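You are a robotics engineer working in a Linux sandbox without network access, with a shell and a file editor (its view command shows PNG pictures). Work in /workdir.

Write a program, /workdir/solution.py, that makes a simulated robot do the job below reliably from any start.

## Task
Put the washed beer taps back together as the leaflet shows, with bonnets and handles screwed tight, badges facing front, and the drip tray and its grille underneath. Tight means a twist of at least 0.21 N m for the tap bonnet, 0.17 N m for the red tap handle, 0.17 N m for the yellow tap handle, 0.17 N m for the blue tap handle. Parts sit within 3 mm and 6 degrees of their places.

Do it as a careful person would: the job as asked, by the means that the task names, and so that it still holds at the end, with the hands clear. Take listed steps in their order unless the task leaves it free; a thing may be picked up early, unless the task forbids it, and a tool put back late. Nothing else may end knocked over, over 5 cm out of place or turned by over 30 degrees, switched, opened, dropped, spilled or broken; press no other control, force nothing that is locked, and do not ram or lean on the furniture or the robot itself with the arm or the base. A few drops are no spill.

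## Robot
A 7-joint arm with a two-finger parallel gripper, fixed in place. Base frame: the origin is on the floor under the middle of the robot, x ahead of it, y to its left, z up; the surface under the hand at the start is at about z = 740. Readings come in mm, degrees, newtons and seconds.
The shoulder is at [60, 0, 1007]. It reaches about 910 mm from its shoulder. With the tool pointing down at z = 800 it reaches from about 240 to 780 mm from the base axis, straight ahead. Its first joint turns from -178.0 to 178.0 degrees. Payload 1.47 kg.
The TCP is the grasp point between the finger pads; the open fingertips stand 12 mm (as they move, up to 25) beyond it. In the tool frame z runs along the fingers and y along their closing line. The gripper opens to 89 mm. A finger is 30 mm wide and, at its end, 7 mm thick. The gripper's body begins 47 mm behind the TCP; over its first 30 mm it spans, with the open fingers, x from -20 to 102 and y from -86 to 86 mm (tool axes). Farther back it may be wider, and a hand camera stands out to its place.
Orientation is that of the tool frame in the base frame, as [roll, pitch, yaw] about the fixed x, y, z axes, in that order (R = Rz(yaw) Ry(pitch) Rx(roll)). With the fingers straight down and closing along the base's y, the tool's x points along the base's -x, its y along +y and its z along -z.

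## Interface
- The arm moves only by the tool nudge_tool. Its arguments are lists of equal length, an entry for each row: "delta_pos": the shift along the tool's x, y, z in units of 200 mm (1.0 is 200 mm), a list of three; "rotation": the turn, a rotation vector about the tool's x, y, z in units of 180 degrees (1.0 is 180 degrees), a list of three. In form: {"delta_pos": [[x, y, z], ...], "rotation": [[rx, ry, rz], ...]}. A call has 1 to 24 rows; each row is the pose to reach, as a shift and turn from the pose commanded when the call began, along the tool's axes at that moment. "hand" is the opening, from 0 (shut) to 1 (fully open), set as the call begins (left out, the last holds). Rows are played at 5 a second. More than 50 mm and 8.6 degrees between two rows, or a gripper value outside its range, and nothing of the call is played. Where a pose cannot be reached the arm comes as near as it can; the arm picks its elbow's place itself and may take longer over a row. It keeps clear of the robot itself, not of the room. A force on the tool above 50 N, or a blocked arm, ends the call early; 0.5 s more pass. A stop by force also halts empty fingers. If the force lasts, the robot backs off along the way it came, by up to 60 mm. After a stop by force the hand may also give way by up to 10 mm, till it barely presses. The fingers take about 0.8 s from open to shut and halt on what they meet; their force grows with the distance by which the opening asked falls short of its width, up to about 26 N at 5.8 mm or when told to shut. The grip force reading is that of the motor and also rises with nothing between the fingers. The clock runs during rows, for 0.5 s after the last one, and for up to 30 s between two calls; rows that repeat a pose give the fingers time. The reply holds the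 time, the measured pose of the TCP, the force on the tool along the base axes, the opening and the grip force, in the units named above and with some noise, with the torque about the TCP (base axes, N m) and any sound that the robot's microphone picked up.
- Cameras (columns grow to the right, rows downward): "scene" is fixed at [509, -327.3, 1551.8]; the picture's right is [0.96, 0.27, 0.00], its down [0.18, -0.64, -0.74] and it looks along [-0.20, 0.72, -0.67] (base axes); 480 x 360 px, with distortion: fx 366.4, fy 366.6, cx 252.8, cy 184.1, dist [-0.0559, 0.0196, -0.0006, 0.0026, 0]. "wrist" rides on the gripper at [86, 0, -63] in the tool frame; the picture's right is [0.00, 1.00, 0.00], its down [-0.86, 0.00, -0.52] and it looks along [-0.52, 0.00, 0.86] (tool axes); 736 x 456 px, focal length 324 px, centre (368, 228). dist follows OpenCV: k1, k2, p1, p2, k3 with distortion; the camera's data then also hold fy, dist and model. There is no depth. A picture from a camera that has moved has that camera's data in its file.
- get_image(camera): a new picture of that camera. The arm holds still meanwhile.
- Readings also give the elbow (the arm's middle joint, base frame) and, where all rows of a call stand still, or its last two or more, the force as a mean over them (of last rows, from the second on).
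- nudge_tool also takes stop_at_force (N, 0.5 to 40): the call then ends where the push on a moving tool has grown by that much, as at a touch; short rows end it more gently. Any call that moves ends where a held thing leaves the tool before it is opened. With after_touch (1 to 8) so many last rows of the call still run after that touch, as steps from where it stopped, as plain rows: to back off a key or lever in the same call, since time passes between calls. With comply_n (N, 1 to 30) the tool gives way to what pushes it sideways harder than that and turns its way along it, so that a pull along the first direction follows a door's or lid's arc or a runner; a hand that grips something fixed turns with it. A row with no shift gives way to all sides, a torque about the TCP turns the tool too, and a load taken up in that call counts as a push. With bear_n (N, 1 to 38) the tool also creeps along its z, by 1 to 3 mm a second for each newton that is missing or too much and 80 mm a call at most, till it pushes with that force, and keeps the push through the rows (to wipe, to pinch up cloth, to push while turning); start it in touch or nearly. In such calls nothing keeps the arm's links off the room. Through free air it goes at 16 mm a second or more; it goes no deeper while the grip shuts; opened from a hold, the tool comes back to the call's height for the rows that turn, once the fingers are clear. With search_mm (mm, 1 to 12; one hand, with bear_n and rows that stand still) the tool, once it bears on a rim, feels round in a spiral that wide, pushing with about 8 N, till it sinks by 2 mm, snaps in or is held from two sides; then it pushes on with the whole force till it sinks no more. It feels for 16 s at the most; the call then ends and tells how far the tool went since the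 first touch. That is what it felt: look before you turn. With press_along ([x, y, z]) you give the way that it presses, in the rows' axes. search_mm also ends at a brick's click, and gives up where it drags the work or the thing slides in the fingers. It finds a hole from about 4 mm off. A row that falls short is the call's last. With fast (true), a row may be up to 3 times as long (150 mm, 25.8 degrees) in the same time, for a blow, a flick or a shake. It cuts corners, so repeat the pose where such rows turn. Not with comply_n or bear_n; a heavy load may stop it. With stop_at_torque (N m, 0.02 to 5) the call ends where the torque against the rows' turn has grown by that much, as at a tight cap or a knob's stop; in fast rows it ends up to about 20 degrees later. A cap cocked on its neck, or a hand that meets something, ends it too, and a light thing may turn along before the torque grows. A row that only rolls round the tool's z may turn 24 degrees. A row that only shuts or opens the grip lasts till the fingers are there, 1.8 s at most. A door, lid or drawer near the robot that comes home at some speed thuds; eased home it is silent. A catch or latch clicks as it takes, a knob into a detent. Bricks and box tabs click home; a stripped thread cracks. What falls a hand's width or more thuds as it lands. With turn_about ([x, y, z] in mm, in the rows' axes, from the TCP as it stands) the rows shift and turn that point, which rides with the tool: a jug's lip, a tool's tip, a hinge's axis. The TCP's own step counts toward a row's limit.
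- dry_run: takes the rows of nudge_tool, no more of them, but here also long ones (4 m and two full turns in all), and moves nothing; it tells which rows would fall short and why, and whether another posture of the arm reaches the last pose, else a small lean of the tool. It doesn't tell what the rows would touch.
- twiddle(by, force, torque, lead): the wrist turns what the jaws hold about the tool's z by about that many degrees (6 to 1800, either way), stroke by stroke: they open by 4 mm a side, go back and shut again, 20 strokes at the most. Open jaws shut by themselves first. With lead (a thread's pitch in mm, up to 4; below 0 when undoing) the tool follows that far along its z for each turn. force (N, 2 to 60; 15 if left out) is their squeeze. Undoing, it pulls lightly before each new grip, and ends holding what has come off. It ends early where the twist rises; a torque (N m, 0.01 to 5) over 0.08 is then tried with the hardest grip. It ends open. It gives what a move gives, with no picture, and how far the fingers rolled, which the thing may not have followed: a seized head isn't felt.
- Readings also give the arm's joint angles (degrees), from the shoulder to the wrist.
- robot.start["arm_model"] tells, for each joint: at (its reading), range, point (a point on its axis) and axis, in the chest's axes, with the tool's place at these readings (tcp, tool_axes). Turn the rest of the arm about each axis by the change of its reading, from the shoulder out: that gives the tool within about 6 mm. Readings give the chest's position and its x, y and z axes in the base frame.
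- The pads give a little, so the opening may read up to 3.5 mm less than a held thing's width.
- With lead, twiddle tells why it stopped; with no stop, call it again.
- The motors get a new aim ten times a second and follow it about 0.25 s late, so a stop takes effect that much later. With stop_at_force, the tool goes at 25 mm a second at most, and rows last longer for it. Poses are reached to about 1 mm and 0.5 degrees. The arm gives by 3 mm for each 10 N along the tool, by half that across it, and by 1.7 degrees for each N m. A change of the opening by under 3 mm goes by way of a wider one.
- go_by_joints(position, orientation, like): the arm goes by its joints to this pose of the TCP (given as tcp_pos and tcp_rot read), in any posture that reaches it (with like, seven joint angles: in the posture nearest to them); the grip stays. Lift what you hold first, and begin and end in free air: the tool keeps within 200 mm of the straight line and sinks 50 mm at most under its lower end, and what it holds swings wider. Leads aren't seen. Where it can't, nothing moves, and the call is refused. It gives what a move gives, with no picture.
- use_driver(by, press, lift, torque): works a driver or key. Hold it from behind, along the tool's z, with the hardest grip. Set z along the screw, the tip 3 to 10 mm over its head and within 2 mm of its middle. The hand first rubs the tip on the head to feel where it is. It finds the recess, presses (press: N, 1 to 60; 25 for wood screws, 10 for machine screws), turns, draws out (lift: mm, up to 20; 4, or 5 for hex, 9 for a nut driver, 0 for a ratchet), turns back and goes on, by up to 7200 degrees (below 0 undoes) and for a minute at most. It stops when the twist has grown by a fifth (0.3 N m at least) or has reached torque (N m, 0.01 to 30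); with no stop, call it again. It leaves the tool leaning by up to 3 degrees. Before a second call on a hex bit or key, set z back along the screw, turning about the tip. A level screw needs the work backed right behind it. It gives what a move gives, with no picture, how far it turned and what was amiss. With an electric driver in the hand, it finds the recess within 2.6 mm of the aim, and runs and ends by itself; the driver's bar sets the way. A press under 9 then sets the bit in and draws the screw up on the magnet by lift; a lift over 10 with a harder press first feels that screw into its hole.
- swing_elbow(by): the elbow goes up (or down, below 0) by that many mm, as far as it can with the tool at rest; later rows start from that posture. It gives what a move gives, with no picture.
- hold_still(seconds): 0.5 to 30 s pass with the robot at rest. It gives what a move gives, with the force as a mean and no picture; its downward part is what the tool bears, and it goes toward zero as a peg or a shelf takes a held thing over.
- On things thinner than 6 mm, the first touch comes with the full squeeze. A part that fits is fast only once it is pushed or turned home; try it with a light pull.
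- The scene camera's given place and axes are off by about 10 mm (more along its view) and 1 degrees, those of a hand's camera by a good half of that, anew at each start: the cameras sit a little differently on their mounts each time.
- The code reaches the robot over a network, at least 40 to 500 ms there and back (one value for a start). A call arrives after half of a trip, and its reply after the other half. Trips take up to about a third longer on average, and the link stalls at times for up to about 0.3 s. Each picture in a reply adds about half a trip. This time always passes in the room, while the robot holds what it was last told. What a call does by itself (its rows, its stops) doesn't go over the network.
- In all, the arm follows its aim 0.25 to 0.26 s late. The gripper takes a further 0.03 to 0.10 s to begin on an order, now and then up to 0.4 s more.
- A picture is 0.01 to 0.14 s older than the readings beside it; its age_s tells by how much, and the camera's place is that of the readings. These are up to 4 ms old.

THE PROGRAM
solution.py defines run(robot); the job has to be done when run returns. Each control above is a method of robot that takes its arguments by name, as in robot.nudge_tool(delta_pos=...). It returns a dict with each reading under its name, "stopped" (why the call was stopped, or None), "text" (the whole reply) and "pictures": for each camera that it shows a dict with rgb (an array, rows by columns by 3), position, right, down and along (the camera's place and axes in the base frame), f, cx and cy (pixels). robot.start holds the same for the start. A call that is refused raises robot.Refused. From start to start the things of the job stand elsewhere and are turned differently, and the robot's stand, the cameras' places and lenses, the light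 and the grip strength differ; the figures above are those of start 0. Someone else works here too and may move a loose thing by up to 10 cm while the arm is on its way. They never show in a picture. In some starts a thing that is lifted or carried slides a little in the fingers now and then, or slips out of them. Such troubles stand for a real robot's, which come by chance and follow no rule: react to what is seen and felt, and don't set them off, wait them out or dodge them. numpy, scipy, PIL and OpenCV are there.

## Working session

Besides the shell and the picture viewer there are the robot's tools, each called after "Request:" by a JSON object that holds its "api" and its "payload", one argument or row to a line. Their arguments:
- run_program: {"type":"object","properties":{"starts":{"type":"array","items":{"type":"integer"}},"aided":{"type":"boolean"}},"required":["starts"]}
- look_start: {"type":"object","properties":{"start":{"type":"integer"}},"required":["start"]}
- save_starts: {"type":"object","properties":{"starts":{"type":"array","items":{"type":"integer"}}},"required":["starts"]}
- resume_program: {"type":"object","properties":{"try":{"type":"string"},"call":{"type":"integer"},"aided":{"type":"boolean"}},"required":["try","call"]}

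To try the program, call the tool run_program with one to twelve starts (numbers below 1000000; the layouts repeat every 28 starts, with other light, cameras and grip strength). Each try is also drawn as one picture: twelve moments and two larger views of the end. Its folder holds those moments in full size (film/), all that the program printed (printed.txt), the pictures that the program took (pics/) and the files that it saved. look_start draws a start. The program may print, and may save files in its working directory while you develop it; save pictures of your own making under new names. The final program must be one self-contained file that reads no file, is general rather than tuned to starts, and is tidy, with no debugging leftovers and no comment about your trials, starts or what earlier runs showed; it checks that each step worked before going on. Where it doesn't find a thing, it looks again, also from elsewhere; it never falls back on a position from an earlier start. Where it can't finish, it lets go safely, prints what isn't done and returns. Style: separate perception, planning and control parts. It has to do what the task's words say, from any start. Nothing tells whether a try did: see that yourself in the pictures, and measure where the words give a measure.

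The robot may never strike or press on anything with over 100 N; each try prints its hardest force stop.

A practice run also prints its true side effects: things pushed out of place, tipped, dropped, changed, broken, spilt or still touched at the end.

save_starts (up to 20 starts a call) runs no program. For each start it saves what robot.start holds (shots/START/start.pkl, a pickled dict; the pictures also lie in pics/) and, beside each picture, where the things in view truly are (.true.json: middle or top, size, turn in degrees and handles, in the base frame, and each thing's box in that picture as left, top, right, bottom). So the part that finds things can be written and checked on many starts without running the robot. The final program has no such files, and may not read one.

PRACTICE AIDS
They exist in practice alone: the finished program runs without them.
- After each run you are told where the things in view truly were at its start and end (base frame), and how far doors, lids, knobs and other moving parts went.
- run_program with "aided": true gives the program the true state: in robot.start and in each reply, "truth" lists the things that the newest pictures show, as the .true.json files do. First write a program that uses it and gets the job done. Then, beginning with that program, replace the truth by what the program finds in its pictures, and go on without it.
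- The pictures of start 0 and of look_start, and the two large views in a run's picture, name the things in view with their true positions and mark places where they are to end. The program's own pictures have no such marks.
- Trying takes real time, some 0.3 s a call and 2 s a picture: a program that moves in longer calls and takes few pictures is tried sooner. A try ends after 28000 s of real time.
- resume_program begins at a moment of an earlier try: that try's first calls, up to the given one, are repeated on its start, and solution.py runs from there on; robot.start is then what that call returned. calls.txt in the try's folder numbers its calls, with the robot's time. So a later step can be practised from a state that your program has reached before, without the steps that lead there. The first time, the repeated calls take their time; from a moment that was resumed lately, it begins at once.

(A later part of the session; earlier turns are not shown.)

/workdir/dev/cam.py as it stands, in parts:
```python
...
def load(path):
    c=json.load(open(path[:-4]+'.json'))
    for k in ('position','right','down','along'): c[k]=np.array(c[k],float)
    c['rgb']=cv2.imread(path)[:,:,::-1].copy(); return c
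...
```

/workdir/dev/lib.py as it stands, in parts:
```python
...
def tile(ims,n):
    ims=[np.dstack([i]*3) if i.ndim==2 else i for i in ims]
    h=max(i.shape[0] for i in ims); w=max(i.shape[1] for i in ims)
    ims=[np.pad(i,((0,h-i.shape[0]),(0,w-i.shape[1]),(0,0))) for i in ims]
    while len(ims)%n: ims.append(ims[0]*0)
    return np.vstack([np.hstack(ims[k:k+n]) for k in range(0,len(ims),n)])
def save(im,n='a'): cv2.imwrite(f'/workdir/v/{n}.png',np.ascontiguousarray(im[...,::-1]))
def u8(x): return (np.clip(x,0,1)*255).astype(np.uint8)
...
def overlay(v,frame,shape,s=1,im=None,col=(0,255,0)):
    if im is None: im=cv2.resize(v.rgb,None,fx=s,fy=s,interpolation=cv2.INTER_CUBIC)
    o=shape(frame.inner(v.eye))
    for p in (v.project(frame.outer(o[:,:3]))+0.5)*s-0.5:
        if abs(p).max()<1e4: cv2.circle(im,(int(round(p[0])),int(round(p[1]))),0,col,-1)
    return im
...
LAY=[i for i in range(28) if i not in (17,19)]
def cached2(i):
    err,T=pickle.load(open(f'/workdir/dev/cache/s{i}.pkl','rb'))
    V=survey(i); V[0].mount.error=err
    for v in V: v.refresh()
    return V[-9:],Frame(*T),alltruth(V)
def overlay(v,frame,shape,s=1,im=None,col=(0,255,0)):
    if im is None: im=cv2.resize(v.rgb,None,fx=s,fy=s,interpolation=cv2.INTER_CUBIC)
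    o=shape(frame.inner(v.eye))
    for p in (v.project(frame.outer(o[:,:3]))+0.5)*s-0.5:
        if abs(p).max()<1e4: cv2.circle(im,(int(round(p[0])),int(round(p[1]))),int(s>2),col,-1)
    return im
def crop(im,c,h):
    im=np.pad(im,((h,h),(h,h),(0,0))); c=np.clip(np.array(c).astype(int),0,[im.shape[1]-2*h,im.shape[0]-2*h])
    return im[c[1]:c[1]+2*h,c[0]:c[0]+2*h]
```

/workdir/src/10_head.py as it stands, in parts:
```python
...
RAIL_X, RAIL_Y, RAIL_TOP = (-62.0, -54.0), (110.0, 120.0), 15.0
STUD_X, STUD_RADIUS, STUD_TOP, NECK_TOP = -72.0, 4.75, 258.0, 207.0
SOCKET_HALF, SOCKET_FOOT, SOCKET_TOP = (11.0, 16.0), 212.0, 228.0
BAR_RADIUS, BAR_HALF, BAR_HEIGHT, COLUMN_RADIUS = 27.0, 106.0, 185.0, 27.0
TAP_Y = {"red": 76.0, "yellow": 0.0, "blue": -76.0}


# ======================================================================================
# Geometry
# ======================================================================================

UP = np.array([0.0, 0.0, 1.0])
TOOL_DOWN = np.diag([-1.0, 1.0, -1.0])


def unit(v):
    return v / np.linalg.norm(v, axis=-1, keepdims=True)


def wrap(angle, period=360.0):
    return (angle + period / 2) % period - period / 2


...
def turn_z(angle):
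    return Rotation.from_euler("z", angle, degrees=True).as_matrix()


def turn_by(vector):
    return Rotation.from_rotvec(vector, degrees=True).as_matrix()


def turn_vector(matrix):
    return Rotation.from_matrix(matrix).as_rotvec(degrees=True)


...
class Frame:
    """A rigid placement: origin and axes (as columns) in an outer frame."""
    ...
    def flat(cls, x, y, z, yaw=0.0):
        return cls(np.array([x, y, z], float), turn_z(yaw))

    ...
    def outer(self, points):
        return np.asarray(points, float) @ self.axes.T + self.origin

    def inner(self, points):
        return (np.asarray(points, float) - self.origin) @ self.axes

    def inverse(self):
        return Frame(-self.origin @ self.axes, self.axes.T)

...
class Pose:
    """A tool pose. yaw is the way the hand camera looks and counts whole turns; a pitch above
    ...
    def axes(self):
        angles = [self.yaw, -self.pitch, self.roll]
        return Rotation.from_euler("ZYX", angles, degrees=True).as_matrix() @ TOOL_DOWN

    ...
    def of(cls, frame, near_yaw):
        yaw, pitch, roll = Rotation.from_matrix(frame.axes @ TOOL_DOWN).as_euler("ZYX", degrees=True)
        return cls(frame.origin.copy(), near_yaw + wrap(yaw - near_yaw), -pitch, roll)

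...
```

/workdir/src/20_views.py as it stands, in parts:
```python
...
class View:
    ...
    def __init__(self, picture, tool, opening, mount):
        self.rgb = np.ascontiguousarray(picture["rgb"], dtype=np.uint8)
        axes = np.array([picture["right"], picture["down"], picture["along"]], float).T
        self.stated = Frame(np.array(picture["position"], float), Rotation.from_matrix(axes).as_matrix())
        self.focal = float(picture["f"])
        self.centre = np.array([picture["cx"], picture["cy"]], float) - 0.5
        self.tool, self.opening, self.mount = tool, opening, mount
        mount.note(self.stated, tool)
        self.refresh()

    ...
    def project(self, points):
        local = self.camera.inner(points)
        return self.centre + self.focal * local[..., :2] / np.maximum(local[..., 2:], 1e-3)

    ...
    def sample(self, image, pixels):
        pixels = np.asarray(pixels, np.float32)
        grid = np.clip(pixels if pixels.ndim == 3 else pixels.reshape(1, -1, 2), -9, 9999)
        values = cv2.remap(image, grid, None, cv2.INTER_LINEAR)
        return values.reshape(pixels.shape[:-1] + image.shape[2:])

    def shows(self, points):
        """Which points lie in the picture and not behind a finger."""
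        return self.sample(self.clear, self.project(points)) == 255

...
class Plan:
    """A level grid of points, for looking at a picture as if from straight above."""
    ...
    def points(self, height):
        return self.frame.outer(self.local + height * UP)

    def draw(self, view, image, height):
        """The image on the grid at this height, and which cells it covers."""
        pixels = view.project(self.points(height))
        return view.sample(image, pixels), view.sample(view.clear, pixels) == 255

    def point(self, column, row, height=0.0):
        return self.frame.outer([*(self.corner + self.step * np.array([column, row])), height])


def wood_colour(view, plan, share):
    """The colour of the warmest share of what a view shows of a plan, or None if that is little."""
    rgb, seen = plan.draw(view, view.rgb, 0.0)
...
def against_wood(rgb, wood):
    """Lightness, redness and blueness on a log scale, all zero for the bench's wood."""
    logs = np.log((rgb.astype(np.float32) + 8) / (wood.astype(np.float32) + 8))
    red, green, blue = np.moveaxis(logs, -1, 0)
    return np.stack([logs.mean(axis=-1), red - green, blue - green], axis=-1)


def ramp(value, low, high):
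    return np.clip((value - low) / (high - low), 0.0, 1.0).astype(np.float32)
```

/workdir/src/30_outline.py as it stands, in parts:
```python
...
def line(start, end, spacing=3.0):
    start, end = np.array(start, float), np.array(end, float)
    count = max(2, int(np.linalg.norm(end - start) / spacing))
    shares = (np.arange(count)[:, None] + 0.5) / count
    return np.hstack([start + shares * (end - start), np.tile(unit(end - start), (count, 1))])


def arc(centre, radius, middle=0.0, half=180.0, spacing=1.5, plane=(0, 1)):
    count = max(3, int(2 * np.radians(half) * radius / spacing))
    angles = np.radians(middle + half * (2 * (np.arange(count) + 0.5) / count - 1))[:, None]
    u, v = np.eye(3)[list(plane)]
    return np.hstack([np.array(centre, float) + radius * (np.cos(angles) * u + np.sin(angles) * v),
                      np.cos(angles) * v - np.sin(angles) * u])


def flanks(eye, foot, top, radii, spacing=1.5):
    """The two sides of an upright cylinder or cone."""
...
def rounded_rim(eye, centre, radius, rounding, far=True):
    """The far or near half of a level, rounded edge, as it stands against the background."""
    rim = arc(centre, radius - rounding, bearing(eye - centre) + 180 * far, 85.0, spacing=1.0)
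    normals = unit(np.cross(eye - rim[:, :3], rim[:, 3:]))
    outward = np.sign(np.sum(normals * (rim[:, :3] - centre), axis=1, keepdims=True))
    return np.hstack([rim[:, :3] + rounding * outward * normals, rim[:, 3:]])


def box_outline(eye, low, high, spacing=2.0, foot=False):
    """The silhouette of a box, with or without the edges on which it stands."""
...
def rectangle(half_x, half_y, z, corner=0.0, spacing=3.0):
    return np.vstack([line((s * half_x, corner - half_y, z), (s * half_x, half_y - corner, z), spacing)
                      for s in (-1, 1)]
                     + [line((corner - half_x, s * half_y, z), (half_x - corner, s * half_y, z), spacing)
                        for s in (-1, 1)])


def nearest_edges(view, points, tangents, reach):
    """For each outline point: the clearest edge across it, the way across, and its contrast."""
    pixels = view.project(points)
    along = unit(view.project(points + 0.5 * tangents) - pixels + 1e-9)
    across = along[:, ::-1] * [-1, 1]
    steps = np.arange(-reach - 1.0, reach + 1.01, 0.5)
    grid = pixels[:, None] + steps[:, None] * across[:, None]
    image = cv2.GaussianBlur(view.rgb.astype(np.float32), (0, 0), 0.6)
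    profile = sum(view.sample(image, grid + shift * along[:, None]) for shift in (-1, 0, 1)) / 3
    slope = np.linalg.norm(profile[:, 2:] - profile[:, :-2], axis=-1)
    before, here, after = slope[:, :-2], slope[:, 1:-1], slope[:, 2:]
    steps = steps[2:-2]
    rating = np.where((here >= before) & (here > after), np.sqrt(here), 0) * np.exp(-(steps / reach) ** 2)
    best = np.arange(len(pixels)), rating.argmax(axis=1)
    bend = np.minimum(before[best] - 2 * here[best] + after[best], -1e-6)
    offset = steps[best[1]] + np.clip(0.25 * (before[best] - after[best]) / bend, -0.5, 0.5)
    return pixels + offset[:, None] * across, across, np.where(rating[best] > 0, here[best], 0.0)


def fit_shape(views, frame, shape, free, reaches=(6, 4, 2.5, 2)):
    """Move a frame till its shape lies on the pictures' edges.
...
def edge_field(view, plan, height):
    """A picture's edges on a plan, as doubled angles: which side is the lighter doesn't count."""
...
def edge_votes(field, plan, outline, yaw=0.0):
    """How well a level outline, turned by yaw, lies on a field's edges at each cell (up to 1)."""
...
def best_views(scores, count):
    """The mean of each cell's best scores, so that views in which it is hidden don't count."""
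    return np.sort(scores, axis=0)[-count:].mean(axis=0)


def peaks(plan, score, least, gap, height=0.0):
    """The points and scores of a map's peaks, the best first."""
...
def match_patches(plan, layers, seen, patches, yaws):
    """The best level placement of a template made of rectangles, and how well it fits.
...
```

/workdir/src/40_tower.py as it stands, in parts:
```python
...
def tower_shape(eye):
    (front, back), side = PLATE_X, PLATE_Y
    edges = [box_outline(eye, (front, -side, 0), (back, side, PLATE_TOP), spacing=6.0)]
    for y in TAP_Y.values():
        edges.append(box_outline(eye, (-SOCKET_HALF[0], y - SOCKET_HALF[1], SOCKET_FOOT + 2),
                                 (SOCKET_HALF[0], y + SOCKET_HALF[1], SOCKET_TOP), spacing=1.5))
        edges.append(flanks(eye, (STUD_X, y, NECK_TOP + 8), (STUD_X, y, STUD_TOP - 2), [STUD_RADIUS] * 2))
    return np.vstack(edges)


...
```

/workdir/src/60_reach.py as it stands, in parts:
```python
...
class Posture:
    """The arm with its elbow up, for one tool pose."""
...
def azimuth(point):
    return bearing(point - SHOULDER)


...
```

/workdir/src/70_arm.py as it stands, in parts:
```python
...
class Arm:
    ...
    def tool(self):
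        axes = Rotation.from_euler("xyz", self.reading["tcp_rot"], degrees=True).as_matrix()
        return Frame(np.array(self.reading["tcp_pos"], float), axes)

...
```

View /workdir/v/a.png

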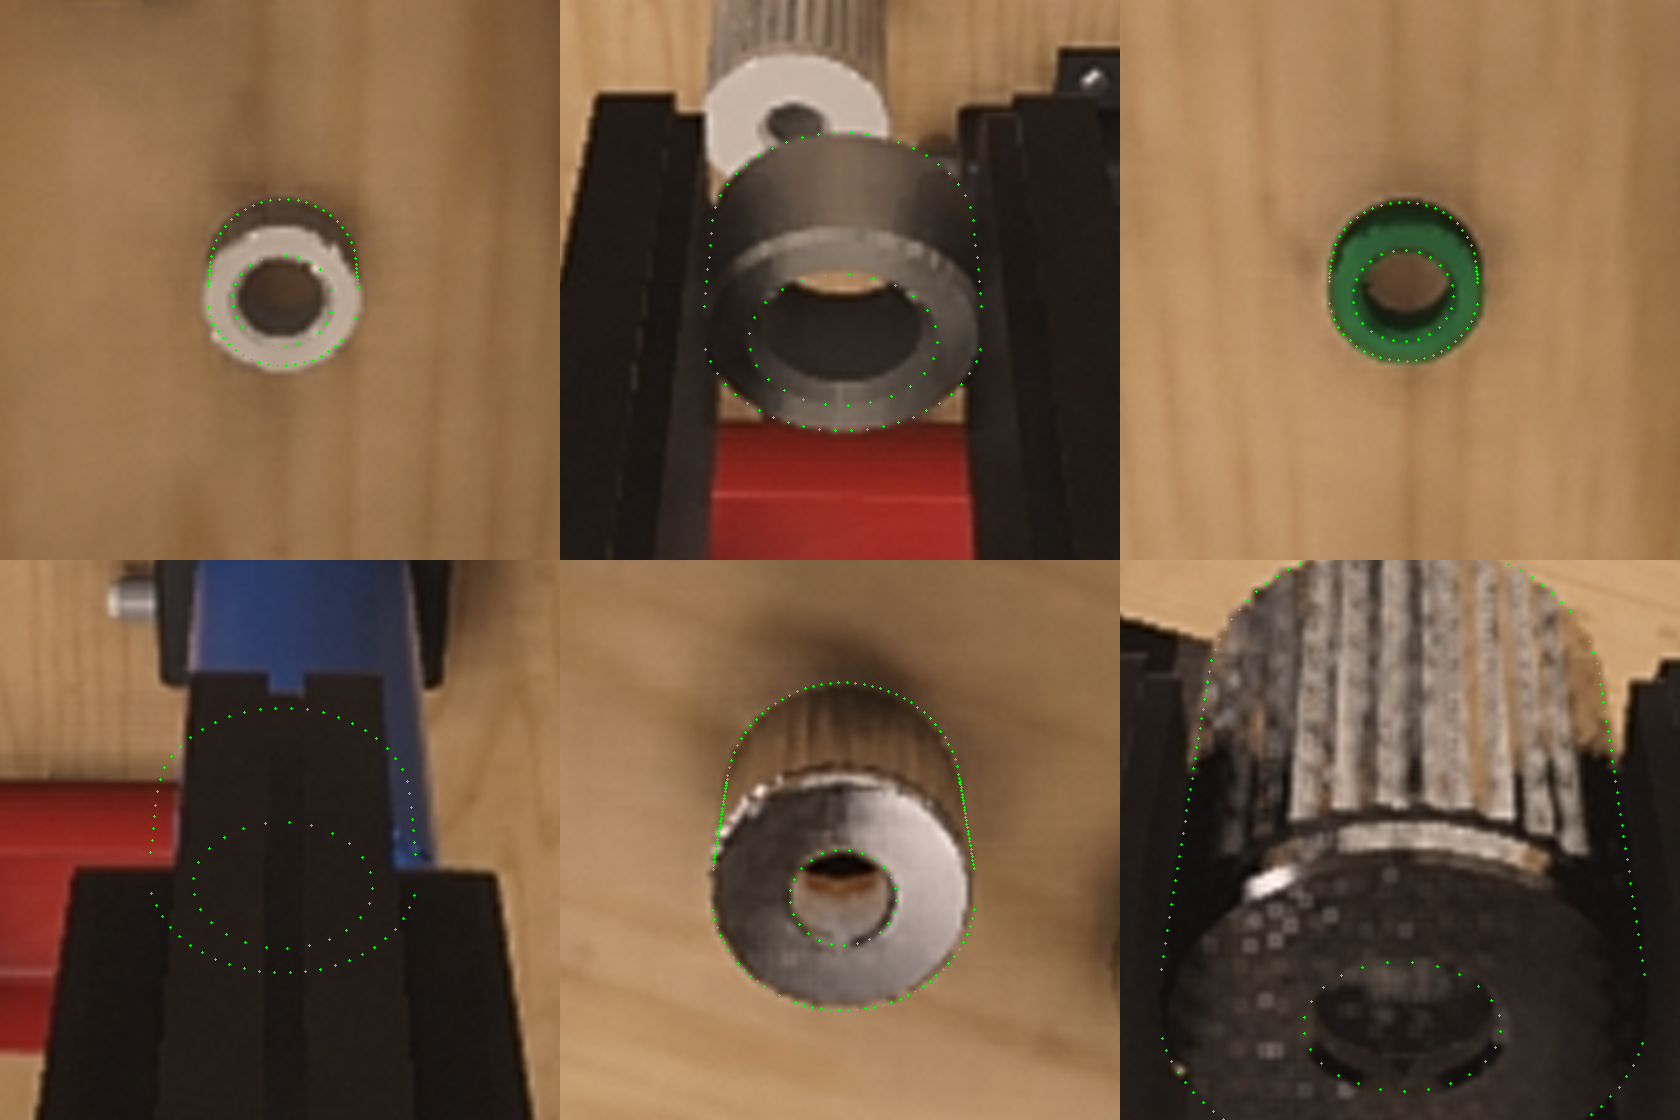

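```bash
cd /workdir; python3 - <<'E'
p='src/10_head.py'; s=open(p).read()
s=s.replace("STUD_X, STUD_RADIUS, STUD_TOP, NECK_TOP = -72.0, 4.75, 258.0, 207.0","STUD_X, STUD_RADIUS, STUD_TOP, NECK_TOP = -72.0, 4.75, 258.0, 210.0")
s=s.replace('''TAP_Y = {"red": 76.0, "yellow": 0.0, "blue": -76.0}
''','''TAP_Y = {"red": 76.0, "yellow": 0.0, "blue": -76.0}

RINGS = ("washer", "seal", "collar")
RADIUS = {"washer": 9.5, "seal": 9.5, "collar": 9.5, "bonnet": 15.0, "handle": 12.4, "badge": 29.0}
HEIGHT = {"washer": 10.0, "seal": 8.0, "collar": 12.0, "bonnet": 30.0, "handle": 84.0, "badge": 78.0,
          "tray": 24.0, "grille": 22.0}
SEAT = {"washer": 210.0, "seal": 220.0, "collar": 231.0, "bonnet": 201.0, "handle": 243.0, "badge": 214.0,
        "tray": 5.0, "grille": 23.0}
BOARD_TOP, RACK_SEAT = 14.0, 6.0
BADGE_CENTRE, BADGE_HALF = 49.0, 6.0
TRAY_HALF, TRAY_WALL, TRAY_X = (45.0, 108.0), 3.0, -106.5
GRILLE_HALF, GRILLE_TOP, FIN_Y, FIN_HALF = (40.5, 103.5), 5.0, 87.0, (25.0, 2.5)
LEAFLET_HALF, LEAFLET_LENGTH, LEAFLET_LEAN = 210.0, 300.0, 27.0
''')
open(p,'w').write(s)
p='src/40_tower.py'; s=open(p).read()
s=s.replace("NECK_TOP + 8","NECK_TOP + 5")
open(p,'w').write(s)
E
cat > src/45_things.py <<'E'
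# ======================================================================================
# Perception: the loose things
# ======================================================================================


@dataclass(eq=False)
class Thing:
    """A part. Its frame stands at the middle of its foot; a badge's face looks along -x."""
    kind: str
    frame: Frame
    colour: str = ""
    fitted: bool = False

    @property
    def name(self):
        return f"{self.colour} {self.kind}".strip()

    @property
    def middle(self):
        return self.frame.outer(HEIGHT[self.kind] / 2 * UP)

    def shape(self, eye):
        if self.kind in RINGS or self.kind == "bonnet":
            return sleeve_shape(eye, RADIUS[self.kind], HEIGHT[self.kind])
        return {"handle": handle_shape, "badge": badge_shape, "tray": tray_shape, "grille": grille_shape}[self.kind](eye)


def sleeve_shape(eye, radius, height):
    ends = (0.8 * UP, (height - 0.8) * UP)
    near, far = ends if eye[2] > height / 2 else ends[::-1]
    return np.vstack([rounded_rim(eye, far, radius, 0.8), rounded_rim(eye, near, radius, 0.8, far=False),
                      flanks(eye, *ends, (radius, radius), spacing=1.0)])


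def handle_shape(eye):
    radius, height = RADIUS["handle"], HEIGHT["handle"]
    return np.vstack([rounded_rim(eye, (height - 5) * UP, radius, 5.0),
                      flanks(eye, 18 * UP, (height - 8) * UP, (8.3, radius), spacing=2.0)])


def badge_shape(eye):
    """The disc is a short sleeve that lies on its side; from the front, its face shows too."""
    disc = Frame(np.array([BADGE_HALF, 0.0, BADGE_CENTRE]), turn_by([0, -90, 0]))
    outline = sleeve_shape(disc.inner(eye), RADIUS["badge"], 2 * BADGE_HALF)[::2]
    if eye[0] < -0.2 * np.linalg.norm(eye):
        outline = np.vstack([outline, arc(2 * BADGE_HALF * UP, RADIUS["badge"] - 1.5, spacing=2.0)])
    outline = np.hstack([disc.outer(outline[:, :3]), outline[:, 3:] @ disc.axes.T])
    return outline[(np.abs(outline[:, 1]) > 15) | (outline[:, 2] > BADGE_CENTRE)]


def tray_shape(eye):
    return rectangle(*TRAY_HALF, HEIGHT["tray"] - 1.0, corner=8.0)


def grille_shape(eye):
    x, y = GRILLE_HALF
    return box_outline(eye, (-x, -y, 0.0), (x, y, GRILLE_TOP), spacing=3.0, foot=True)


def paints(tones):
    """How much each pixel shows of each of the taps' colours."""
    redness, blueness = tones[..., 1], tones[..., 2]
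    return {"red": ramp(redness, 0.3, 0.5) * ramp(blueness, -0.25, -0.1),
            "yellow": ramp(-blueness, 0.45, 0.7) * ramp(-redness, -0.35, -0.25),
            "blue": ramp(blueness, 0.35, 0.5) * ramp(blueness - redness, 0.55, 0.75)}


def tones_at(views, wood, points):
    """The typical tones of some points, for each view that shows most of them."""
    shown = [(view, view.shows(points)) for view in views]
    return np.array([np.median(against_wood(view.sample(view.rgb, view.project(points[seen])), wood), axis=0)
                     for view, seen in shown if seen.mean() > 0.5]).reshape(-1, 3)


def name_ring(views, wood, top):
    """White is a washer, green a seal and brass a collar."""
    _, redness, blueness = np.median(tones_at(views, wood, arc(top, 7.5)[:, :3]), axis=0)
    return "seal" if redness < -0.3 else "washer" if blueness > 0.1 else "collar"


def round_tops(views, plan, height, radius):
    """Level circles at this height: their middles, each with the views that show it best."""
    circle = arc((0, 0, 0), radius, spacing=0.5)
    votes = np.array([edge_votes(edge_field(view, plan, height), plan, circle) for view in views])
    count = min(3, len(views))
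    tops = []
    for point, _ in peaks(plan, best_views(votes, count), 0.58 if count > 1 else 0.5, 1.5 * radius, height):
        column, row = plan.cell(point)
        tops.append((point, [views[i] for i in np.argsort(votes[:, row, column])[-count:]]))
    return tops


def refined(thing, views, free, reaches=(4, 3, 2)):
    """The thing, moved onto its outline in the pictures, and that outline's support."""
    frame, support = fit_shape(views, thing.frame, thing.shape, free, reaches)
    return replace(thing, frame=frame), support


def find_sleeves(views, wood, plan, floor=0.0):
    """The rings and bonnets that stand on a level."""
    def standing(top):
        return Frame(top + (plan.frame.origin[2] + floor - top[2]) * UP, plan.frame.axes)

    found = [refined(Thing("bonnet", standing(top)), best, "xy")
             for top, best in round_tops(views, plan, floor + HEIGHT["bonnet"], RADIUS["bonnet"] - 0.3)]
    found += [refined(Thing(name_ring(best, wood, top), standing(top)), best, "xy")
              for top, best in round_tops(views, plan, floor + HEIGHT["washer"], RADIUS["washer"] - 0.3)]
    return found


def find_handles(views, wood, plan, floor=BOARD_TOP):
    found = []
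    for top, best in round_tops(views, plan, floor + HEIGHT["handle"] - 4, RADIUS["handle"] - 0.5):
        paint = paints(np.median(tones_at(best, wood, arc(top, 6.0)[:, :3]), axis=0))
        colour = max(paint, key=paint.get)
        if paint[colour] > 0.5:
            foot = Frame(top - (HEIGHT["handle"] - 4) * UP, plan.frame.axes)
            found.append(refined(Thing("handle", foot, colour), best, "xy"))
    return found


def find_badges(views, wood, plan):
    """The badges in their rack, by the colours of their faces."""
    painted = [paints(against_wood(view.rgb, wood)) for view in views]
    found = []
    for colour in TAP_Y:
        votes = []
        for view, paint in zip(views, painted):
            layers = [plan.draw(view, paint[colour], RACK_SEAT + BADGE_CENTRE + rise)[0] for rise in (-14, 0, 14)]
            votes.append(cv2.blur(sum(layers) / 3, (3, int(40 / plan.step) | 1)))
        fits = [refined(Thing("badge", Frame(point, plan.frame.axes) @ Frame.flat(0, 0, 0, yaw)
                              @ Frame.flat(BADGE_HALF, 0, 0), colour), views, "xyc", (8, 5, 3, 2))
                for point, _ in peaks(plan, best_views(votes, min(2, len(views))), 0.3, 35.0, RACK_SEAT)[:3]
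                for yaw in (-12, 12)]
        found += [max(fits, key=lambda fit: fit[1])] if fits else []
    return found


def find_pan(kind, views, plan, floor=0.0):
    """The tray or the grille: the best rectangle of its size, and its outline's support."""
    half, top = (TRAY_HALF, HEIGHT["tray"] - 1) if kind == "tray" else (GRILLE_HALF, GRILLE_TOP - 1)
    field = np.sum([edge_field(view, plan, floor + top) for view in views], axis=0)
    field /= np.maximum(np.sum([plan.draw(view, view.clear, floor + top)[1] for view in views], axis=0), 1)
    outline = rectangle(*half, 0.0, corner=6.0, spacing=1.0)
    maps = [(yaw, edge_votes(field, plan, outline, yaw)) for yaw in np.arange(-90, 90, 2.0)]
    fits = []
    for yaw, votes in sorted(maps, key=lambda entry: -entry[1].max())[:3]:
        point = plan.point(*cv2.minMaxLoc(votes)[3], floor)
        fits.append(refined(Thing(kind, Frame(point, plan.frame.axes @ turn_z(yaw))), views, "xyc"))
    return max(fits, key=lambda fit: fit[1])


E
python3 - <<'E'
p='/workdir/src/20_views.py'; s=open(p).read()
s=s.replace('''        return self.frame.outer([*(self.corner + self.step * np.array([column, row])), height])
''','''        return self.frame.outer([*(self.corner + self.step * np.array([column, row])), height])

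    def cell(self, point):
        return np.round((self.frame.inner(point)[:2] - self.corner) / self.step).astype(int)
''')
open(p,'w').write(s)
E
cat > dev/p8.py <<'E'
exec(open('/workdir/dev/lib.py').read())
NM={'washer':'ball washer','seal':'seal ring','collar':'brass collar','bonnet':'tap bonnet','tray':'drip tray','grille':'drip grille'}
def tname(t): return NM.get(t.kind) or (t.colour+(' tap handle' if t.kind=='handle' else ' badge'))
for i in [int(a) for a in sys.argv[1:]] or LAY:
    V,T,tr=cached2(i); t0=time.time()
    wood=np.median([w for w in (wood_colour(v,Plan(T,(-330,60),(-440,300),4),0.3) for v in V) if w is not None],axis=0)
    P=Plan(T,(-345,140),(-480,380),1.5); P2=Plan(T,(-400,160),(-500,380),2)
    F=find_sleeves(V,wood,P)+find_handles(V,wood,P)+find_badges(V,wood,P2)+[find_pan(k,V,P2) for k in('tray','grille')]
    s=''
    for t,sup in F:
        c=[(np.hypot(*(t.middle[:2]-u['centre'][:2])),u) for u in tr if u['name']==tname(t)]
        d,u=min(c,key=lambda x:x[0]) if c else (99,None)
        s+=f"{t.colour[:1]}{t.kind[:2]}{sup*100:.0f}"+(f":{d:.1f}" if d<10 else "?")+(f"/{wrap(t.frame.yaw-u['yaw']-90,180):.0f}" if d<10 and t.kind in('badge','tray','grille') else '')+' '
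    print(i,len(F),'%.0fs'%(time.time()-t0),s)
E
(python3 dev/p8.py 0 1 2 3 4 5 6 > /tmp/a.txt &  python3 dev/p8.py 7 8 9 10 11 12 13 > /tmp/b.txt; wait; cat /tmp/a.txt /tmp/b.txt)
```

```text
0 20 29s bo76:0.8 bo80? bo82? wa85:0.4 wa86:0.5 wa87:0.6 se96:0.2 co96:0.6 se100:0.5 co74:1.2 se100:0.4 co90:0.4 bha98? yha87? rha92:0.3 rba70:0.9/-1 yba65:0.3/-1 bba40? tr74:0.4/0 gr89:0.4/-0 
1 20 25s bo77? bo83:1.0 bo93? wa88:1.2 wa89:1.0 wa89:0.3 se100:0.7 se96:0.8 se100:0.8 co91:0.5 co100:0.6 co87:0.9 bha84? rha92:0.7 yha97? rba72:0.6/-1 yba71:1.0/-1 bba42? tr65:0.4/-0 gr89:0.9/0 
2 20 27s bo83? bo66:1.1 bo78:0.5 wa81:0.3 wa87:0.4 wa82:0.7 se100:0.3 se100:0.9 co88:0.5 se100:1.1 co75:0.3 co96:1.2 bha84? rha70:1.1 yha83? rba32? yba68:0.7/-0 bba40? tr78:0.8/-0 gr85:0.9/0 
3 20 26s bo77? bo88? bo77:1.0 wa85:0.2 wa89:0.4 wa85:0.7 se100:0.2 co82:1.2 se100:0.4 co90:0.7 se100:0.5 co92:0.5 yha74? bha89? rha89:0.5 rba33? yba73:0.3/-0 bba38? tr77:0.3/-0 gr90:1.0/0 
4 20 25s bo68? bo62:0.5 bo67? wa84:1.1 se94:0.6 wa83:0.1 se79:0.8 wa80:0.4 co73:0.6 se78:0.5 co77:1.1 co69:1.2 yha88? bha97? rha96:0.6 rba36? yba63:0.4/1 bba29? tr73:0.3/-0 gr68:0.6/-0 
5 20 27s bo74? bo86:0.7 bo78? wa90:0.7 wa88:0.6 wa86:0.0 co86:0.3 se100:0.4 se100:0.5 se99:0.2 co90:0.6 co75:0.5 bha99? yha86? rha89:0.4 rba74:0.8/0 yba67:0.3/-0 bba39? tr72:1.3/0 gr89:0.6/-0 
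6 20 26s bo73? bo83? bo71:0.3 wa74:1.2 wa89:0.3 wa90:0.7 se95:0.7 co87:0.5 se100:0.1 co93:0.4 co92:0.7 se100:0.3 bha94? yha86? rha99:0.4 rba74:0.9/-1 yba69:0.8/-1 bba39? tr66:1.3/-0 gr87:0.3/0 
7 20 29s bo65:0.3 bo69? bo81? wa81:0.3 wa92:0.2 wa92:0.4 se87:0.3 se89:0.5 se95:0.5 co91:0.1 co90:1.5 co91:0.7 yha88? bha100? rha91:0.9 rba19? yba66:1.4/1 bba31? tr69:0.9/-0 gr82:0.5/0 
8 20 26s bo77? bo69:0.2 bo72? wa83:1.1 wa86:1.2 wa90:1.5 se100:1.1 co86:0.5 se100:0.6 co93:1.2 co93:1.0 se97:0.9 bha79? rha90:0.7 yha96:1.2 rba73:0.8/-2 yba70:0.3/-1 bba40? tr69:1.0/0 gr94:0.8/0 
9 20 26s bo80? bo76:0.4 bo80? wa90:0.3 wa84:0.9 wa84:0.2 se100:0.5 se100:0.2 se99:0.5 co82:0.3 co95:0.4 co93:0.5 bha95? yha80? rha98:0.7 rba26? yba66:0.9/0 bba32? tr78:1.1/-0 gr88:0.2/0 
10 20 26s bo77:0.4 bo86? bo79? wa85:0.8 wa89:0.8 wa89:1.3 co80:0.2 co84:0.9 se92:0.7 se100:0.7 co99:1.4 se97:0.7 yha81? bha96? rha97:0.3 rba58:1.2/-1 yba65:0.6/-1 bba44? tr73:0.9/0 gr92:1.1/0 
11 20 23s bo85? bo76:0.7 bo78? wa93:0.6 wa89:0.3 wa88:0.7 se100:0.3 se100:0.9 co92:0.9 se100:0.2 co100:0.3 co93:0.1 bha89? yha84? rha86:0.7 rba80:0.7/0 yba68:0.9/-1 bba37? tr66:1.1/0 gr89:0.4/0 
12 20 29s bo77? bo72:1.2 bo78:1.3 wa89:1.4 wa88:1.2 wa85:1.0 co89:0.9 se92:0.9 co92:1.0 se87:1.2 co86:1.2 se96:0.9 yha69? bha99? rha93:1.1 rba65:1.3/0 yba63:1.2/1 bba31? tr70:0.4/-1 gr85:1.3/-0 
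13 20 25s bo78? bo84? bo91:1.1 wa81:0.9 wa90:0.7 wa93:0.8 se100:0.5 se100:0.3 se100:0.7 co86:0.8 co100:0.6 co93:1.0 bha83? yha90? rha84:0.4 rba67:0.6/-0 yba70:0.8/0 bba43? tr67:1.8/-0 gr88:0.4/0 
```

```bash
cd /workdir; cat > dev/p9.py <<'E'
exec(open('/workdir/dev/lib.py').read())
ims=[]
for i in (2,7,9):
    V,T,tr=cached2(i)
    wood=np.median([w for w in (wood_colour(v,Plan(T,(-330,60),(-440,300),4),0.3) for v in V) if w is not None],axis=0)
    t=[t for t in tr if t['name']=='red badge'][0]
    for k in (1,7):
        v=V[k]; c=v.project(t['centre']); to=against_wood(v.rgb,wood); p=paints(to)
        ims+= [crop(v.rgb,c,130),crop(u8(np.dstack([p['red'],p['yellow'],p['blue']])),c,130)]
        F=Frame.flat(*t['centre'][:2],795,t['yaw']+90)
        print(i,k,[np.median(v.sample(to,v.project(F.outer(arc([x-6,0,0],19,plane=(1,2))[:,:3]))),axis=0) for x in(-80,0,80)])
save(cv2.resize(tile(ims,4),None,fx=1.4,fy=1.4))
E
python3 dev/p9.py
```

```text
2 1 [array([0., 0., 0.], dtype=float32), array([0., 0., 0.], dtype=float32), array([-0.74,  0.13, -0.94], dtype=float32)]
2 7 [array([-0.96,  0.  ,  0.13], dtype=float32), array([-0.8 ,  0.29,  0.01], dtype=float32), array([-0.64,  0.1 , -0.53], dtype=float32)]
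7 1 [array([0., 0., 0.], dtype=float32), array([-0.92,  0.44,  0.04], dtype=float32), array([-0.83,  0.11, -0.86], dtype=float32)]
7 7 [array([-1.13, -0.08,  0.17], dtype=float32), array([-0.86,  0.24,  0.07], dtype=float32), array([-0.64,  0.07, -0.54], dtype=float32)]
9 1 [array([0., 0., 0.], dtype=float32), array([0., 0., 0.], dtype=float32), array([-0.73,  0.13, -0.92], dtype=float32)]
9 7 [array([-0.56, -0.04,  0.25], dtype=float32), array([-0.98,  0.49,  0.09], dtype=float32), array([-0.68,  0.11, -0.67], dtype=float32)]
```

View /workdir/v/a.png

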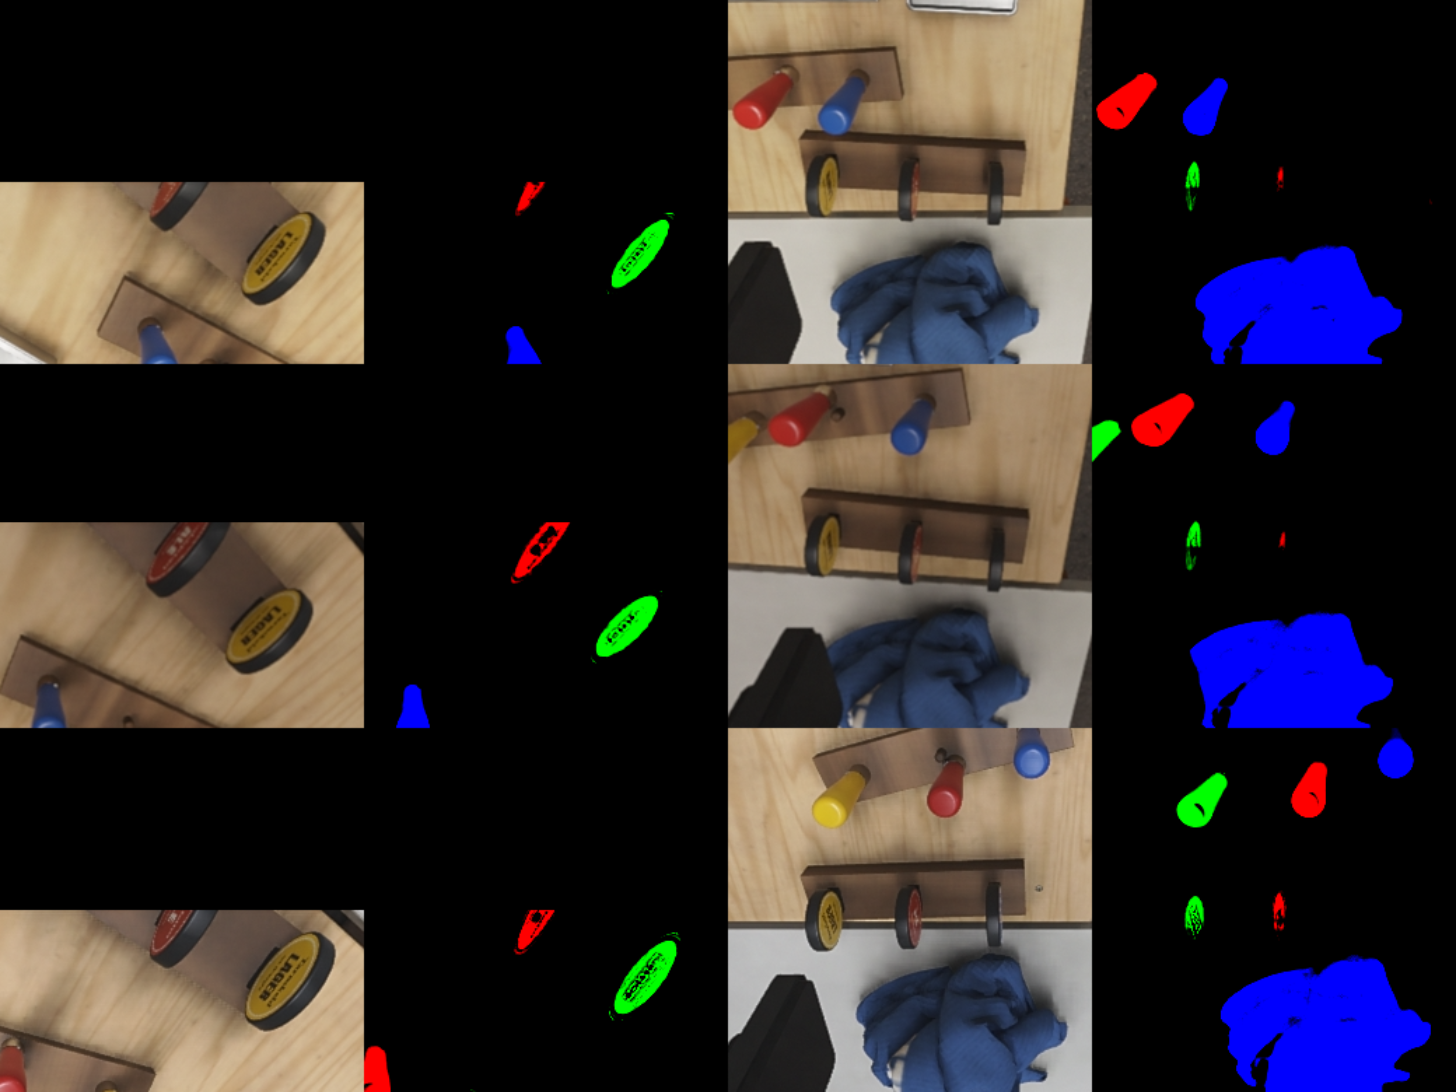

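```bash
cd /workdir; python3 - <<'E'
p='src/20_views.py'; s=open(p).read()
s=s.replace('''        axes = np.array([picture["right"]''','''        self.smooth = cv2.GaussianBlur(self.rgb.astype(np.float32), (0, 0), 0.6)
        axes = np.array([picture["right"]''')
open(p,'w').write(s)
p='src/30_outline.py'; s=open(p).read()
s=s.replace('''    image = cv2.GaussianBlur(view.rgb.astype(np.float32), (0, 0), 0.6)
    profile = sum(view.sample(image, grid''','''    profile = sum(view.sample(view.smooth, grid''')
open(p,'w').write(s)
E
cat > src/48_room.py <<'E'
# ======================================================================================
# Perception: what else stands on the bench
# ======================================================================================


def never_wood(views, wood, plan, heights):
    """For each height, the cells through which no view sees the bench's wood."""
    points = np.stack([plan.points(height) for height in heights]).reshape(-1, plan.local.shape[1], 3)
    blocked = np.ones(points.shape[:2], bool)
    for view in views:
        oddness = np.linalg.norm(against_wood(view.smooth, wood) / np.float32([0.6, 0.12, 0.18]), axis=-1)
        pixels = view.project(points)
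        blocked &= (view.sample(oddness, pixels) > 0.8) | (view.sample(view.clear, pixels) < 255)
    return blocked.reshape(len(heights), -1, points.shape[1])


def leaflet_shape(eye):
    """Its frame stands at the middle of the bottom edge, and it leans back along x."""
    top = turn_by([0, LEAFLET_LEAN, 0]) @ (LEAFLET_LENGTH * UP)
    left, right = np.array([[0, LEAFLET_HALF, 0], [0, -LEAFLET_HALF, 0]])
    return np.vstack([line(*ends, spacing=8.0) for ends in ((left, right), (left, left + top), (right, right + top))])


def find_leaflet(views, wood, tower):
    """The board with the leaflet, which stands behind the tower, and its outline's support."""
    plan = Plan(tower, (0, 260), (-480, 280), 3.0)
    blocked = never_wood(views, wood, plan, [0.0])[0]
    half = LEAFLET_HALF
    patches = [(0, 1.0, [(0, 15, -half, half)]), (0, -1.0, [(-15, 0, -half, half)]),
               (0, -0.2, [(0, 20, half + 5, half + 30), (0, 20, -half - 30, -half - 5)])]
    rough, _ = match_patches(plan, [blocked], np.ones_like(blocked), patches, range(-14, 15))
    return max((fit_shape(views, rough @ Frame.flat(0, y, 0), leaflet_shape, "xyc", (8, 5, 3)) for y in (-12, 0, 12)),
               key=lambda fit: fit[1])


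E
cat > dev/p10.py <<'E'
exec(open('/workdir/dev/lib.py').read())
ims=[]
for i in LAY:
    V,T,tr=cached2(i); t0=time.time()
    wood=np.median([w for w in (wood_colour(v,Plan(T,(-330,60),(-440,300),4),0.3) for v in V) if w is not None],axis=0)
    L,s=find_leaflet(V,wood,T); G,s2=fit_shape(V,L,leaflet_shape,'xyzbc',(5,3,2))
    d=L.inverse()@G
    print(i,T.inner(L.origin),round(L.yaw-T.yaw,1),'%.2f %.2f'%(s,s2),d.origin,turn_vector(d.axes),'%.1f'%(time.time()-t0))
    if i in (1,24): ims+=[overlay(V[k],L,leaflet_shape,1,col=(255,0,0)) for k in (0,4,5)]
save(tile(ims,3))
E
python3 dev/p10.py
```

```text
0 [ 132.93 -197.85    0.  ] -4.5 0.58 0.87 [-2.1   0.05  6.06] [-0.    2.92 -0.06] 1.1
1 [ 101.59 -181.65    0.  ] 1.0 0.45 0.88 [-4.35  1.58  5.74] [-0.    3.02 -0.79] 1.3
2 [ 140.66 -131.5     0.  ] 5.0 0.38 0.81 [-2.99 -6.86  6.26] [0.   2.84 0.51] 1.2
3 [ 100.62 -256.12    0.  ] 1.9 0.43 0.49 [-1.21  0.24  2.99] [-0.    2.32 -0.01] 1.2
4 [  96.93 -132.14    0.  ] 1.3 0.39 0.42 [ 1.47  0.32 -2.09] [-0.   -1.88  0.06] 1.3
5 [ 130.44 -196.47    0.  ] -6.0 0.60 0.88 [-2.03  0.01  5.83] [-0.    2.87 -0.03] 1.1
6 [ 121.3  -248.05    0.  ] -1.9 0.58 0.85 [-2.07 -0.24  5.93] [-0.    2.89 -0.03] 1.1
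7 [ 129.8  -236.73    0.  ] 8.0 0.40 0.44 [-1.43  0.22  3.88] [0.   2.69 0.17] 1.4
8 [ 129.03 -178.48    0.  ] 4.2 0.51 0.83 [-2.22  0.1   6.3 ] [0.   2.85 0.06] 1.0
9 [ 137.37 -220.82    0.  ] 0.6 0.52 0.83 [-2.03 -0.03  5.81] [-0.    2.82 -0.07] 1.1
10 [ 105.4  -234.24    0.  ] -2.1 0.47 0.53 [-1.12  0.05  2.25] [-0.    2.3  -0.03] 1.2
11 [ 117.02 -250.98    0.  ] 1.0 0.46 0.86 [-1.79 -0.3   5.57] [-0.    2.83 -0.11] 1.3
12 [ 150.68 -190.45    0.  ] 1.8 0.60 0.81 [-1.82 -0.01  5.67] [-0.    3.05 -0.04] 1.2
13 [ 117.85 -240.53    0.  ] -3.0 0.52 0.88 [-1.74 -0.03  5.24] [-0.    2.99 -0.11] 1.3
14 [ 127.11 -114.51    0.  ] -6.2 0.49 0.86 [-1.76 -0.14  5.68] [ 0.    2.95 -0.01] 1.1
15 [ 119.47 -105.51    0.  ] -6.7 0.52 0.83 [-1.73 -0.04  6.24] [-0.    2.85 -0.03] 1.1
16 [ 100.47 -195.16    0.  ] -2.5 0.44 0.87 [-1.66  0.32  6.13] [-0.    2.99 -0.06] 1.2
18 [ 142.32 -208.89    0.  ] 2.7 0.53 0.82 [-2.01 -0.04  6.03] [ 0.    2.87 -0.02] 1.2
20 [ 125.06 -239.74    0.  ] 8.8 0.44 0.83 [-2.1  -0.14  6.11] [-0.    2.86 -0.08] 1.2
21 [ 143.53 -143.58    0.  ] -0.3 0.53 0.86 [-2.27  0.15  5.84] [-0.    2.86  0.03] 1.1
22 [ 115.94 -189.45    0.  ] -0.8 0.46 0.86 [-2.09  0.22  6.17] [-0.    2.79 -0.  ] 1.2
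23 [ 131.23 -145.34    0.  ] -3.2 0.60 0.79 [-1.86  0.39  5.79] [ 0.    2.92 -0.02] 1.1
24 [ 122.34 -223.25    0.  ] 2.3 0.50 0.85 [-1.9  -0.07  5.97] [-0.    2.83 -0.07] 1.2
25 [ 129.45 -200.97    0.  ] -2.8 0.51 0.86 [-2.1   0.1   6.51] [-0.    2.94 -0.03] 1.1
26 [ 138.63 -191.86    0.  ] -3.2 0.57 0.85 [-2.14  0.31  6.55] [-0.    2.67 -0.03] 1.2
27 [ 129.35 -224.38    0.  ] 1.3 0.50 0.83 [-2.22 -0.01  5.91] [-0.    2.83 -0.04] 1.2
```

```bash
cd /workdir; sed -i 's/LEAFLET_HALF, LEAFLET_LENGTH, LEAFLET_LEAN = 210.0, 300.0, 27.0/LEAFLET_HALF, LEAFLET_LENGTH, LEAFLET_LEAN, LEAFLET_FOOT = 210.0, 300.0, 30.0, 6.0/' src/10_head.py; sed -i 's/left, right = np.array(\[\[0, LEAFLET_HALF, 0\], \[0, -LEAFLET_HALF, 0\]\])/left, right = np.array([[0, LEAFLET_HALF, LEAFLET_FOOT], [0, -LEAFLET_HALF, LEAFLET_FOOT]])/' src/48_room.py
cat > dev/p11.py <<'E'
exec(open('/workdir/dev/lib.py').read())
s=pickle.load(open('/workdir/shots/0/start.pkl','rb')); print(s['arm_model']); print(list(s))
for i in (0,12,23):
    V,T,tr=cached2(i); print(i,T.origin,T.yaw)
    for v in V:
        q=np.array(v.e['q']); p=Pose.of(v.tool,azimuth(v.tool.origin)-180-q[6]); P=Posture.of(p)
        print(q.round(0),'model: stretch %.0f bend %.0f twist %.0f'%(P.stretch,P.bend,P.twist),'az %.0f'%azimuth(P.wrist))
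print([int(np.linalg.norm(cached2(i)[1].origin[:2]-[60,0])) for i in LAY])
E
python3 dev/p11.py
```

```text
{'at': [61.27, 2.61, 0.14, 86.69, 0.01, 90.69, -118.55], 'range': [[-175.0, 175.0], [-116.0, 118.0], [-175.0, 175.0], [-3.0, 181.0], [-175.0, 175.0], [-95.0, 178.0], [-175.0, 175.0]], 'point': [[60.0, 0.0, 0.0], [60.0, 0.0, 0.0], [66.4, 11.7, 292.7], [91.5, 57.8, 290.3], [255.0, 357.6, 372.0], [255.0, 357.6, 372.0], [291.3, 424.4, 275.0]], 'axis': [[0.0, 0.0, 1.0], [-0.8769, 0.4807, 0.0], [0.0219, 0.04, 0.999], [-0.8781, 0.4786, 0.0001], [0.4785, 0.878, 0.0122], [-0.8781, 0.4786, 0.0003], [-0.0002, 0.0003, -1.0]], 'slides': [False, False, False, False, False, False, False], 'tcp': [291.3, 424.5, 125.2], 'tool_axes': [[-1.0, 0.0008, 0.0002], [0.0008, 1.0, 0.0003], [-0.0002, 0.0003, -1.0]]}
['stopped', 'text', 'time_s', 'tcp_pos', 'tcp_rot', 'force', 'ft_torque', 'opening', 'grasp_force', 'joint angles', 'elbow', 'chest position', 'chest axes', 'pictures', 'arm_model']
0 [360.82 523.16 739.65] 44.99897290466831
[  39.  -27.   35.  126.   -3.   65. -121.] model: stretch 408 bend 69 twist -106 az 82
[ 48.  20.  57.  83. -26.  91. -60.] model: stretch 560 bend 87 twist -71 az 93
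[  22.  -25.   14.  124.    6.   81. -141.] model: stretch 416 bend 81 twist -135 az 39
[  4. -26.  14. 125.  16.  79. -80.] model: stretch 409 bend 77 twist -74 az 22
[ -0.  -9.  27. 122.  19.  41. -29.] model: stretch 424 bend 40 twist -25 az 28
[  8.   2.  55. 112. -16.  40.  28.] model: stretch 465 bend 40 twist 26 az 63
[ 36.  17.  65.  96. -34.  68.  64.] model: stretch 520 bend 62 twist 53 az 92
[ 30. -13.  50. 109.  11.  80. 122.] model: stretch 476 bend 79 twist 130 az 86
[15.  3. 16. 98. 20. 87. 69.] model: stretch 516 bend 87 twist 68 az 30
12 [360.56 522.81 739.8 ] 44.98490128988036
[  40.  -23.   33.  123.   -6.   64. -120.] model: stretch 420 bend 67 twist -108 az 80
[ 52.  22.  51.  80. -25.  91. -63.] model: stretch 568 bend 87 twist -73 az 91
[  22.  -21.   14.  120.    5.   80. -141.] model: stretch 430 bend 80 twist -136 az 39
[  6. -21.  15. 121.  15.  77. -79.] model: stretch 425 bend 76 twist -74 az 23
[  4.  -3.  25. 116.  14.  40. -25.] model: stretch 445 bend 40 twist -24 az 29
[ 20.   6.  43. 107. -19.  41.  28.] model: stretch 484 bend 40 twist 24 az 62
[ 44.  17.  54.  92. -32.  67.  60.] model: stretch 530 bend 62 twist 51 az 90
[ 38.  -8.  42. 106.   5.  80. 124.] model: stretch 488 bend 80 twist 129 az 84
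[19.  8. 13. 91. 19. 88. 70.] model: stretch 538 bend 89 twist 68 az 31
23 [ 558.6  -536.98  739.59] -44.94480391687049
[  -1.   -9.  -37.  114.  -22.   57. -134.] model: stretch 455 bend 55 twist -139 az -41
[   2.   17.  -30.   82.   -1.   81. -102.] model: stretch 565 bend 82 twist -96 az -22
[ -33.   18.  -44.   82.   13.   85. -162.] model: stretch 565 bend 84 twist -154 az -69
[-42.  29. -54.  73.  33.  91. -98.] model: stretch 585 bend 84 twist -85 az -79
[-50.  48. -51.  55.  56.  71. -48.] model: stretch 619 bend 59 twist -34 az -74
[ -8.  40. -61.  75.  47.  56. -26.] model: stretch 576 bend 46 twist -4 az -48
[ 37.  32. -78.  92.  32.  62.   0.] model: stretch 531 bend 56 twist 25 az -24
[  38.   41. -101.   94.   40.   94.   72.] model: stretch 519 bend 81 twist 101 az -34
[-44.  44. -61.  53.  54. 116.  45.] model: stretch 622 bend 103 twist 59 az -73
[603, 641, 642, 675, 588, 652, 668, 686, 691, 665, 603, 686, 603, 625, 618, 700, 665, 618, 735, 655, 625, 732, 618, 651, 685, 607]
```

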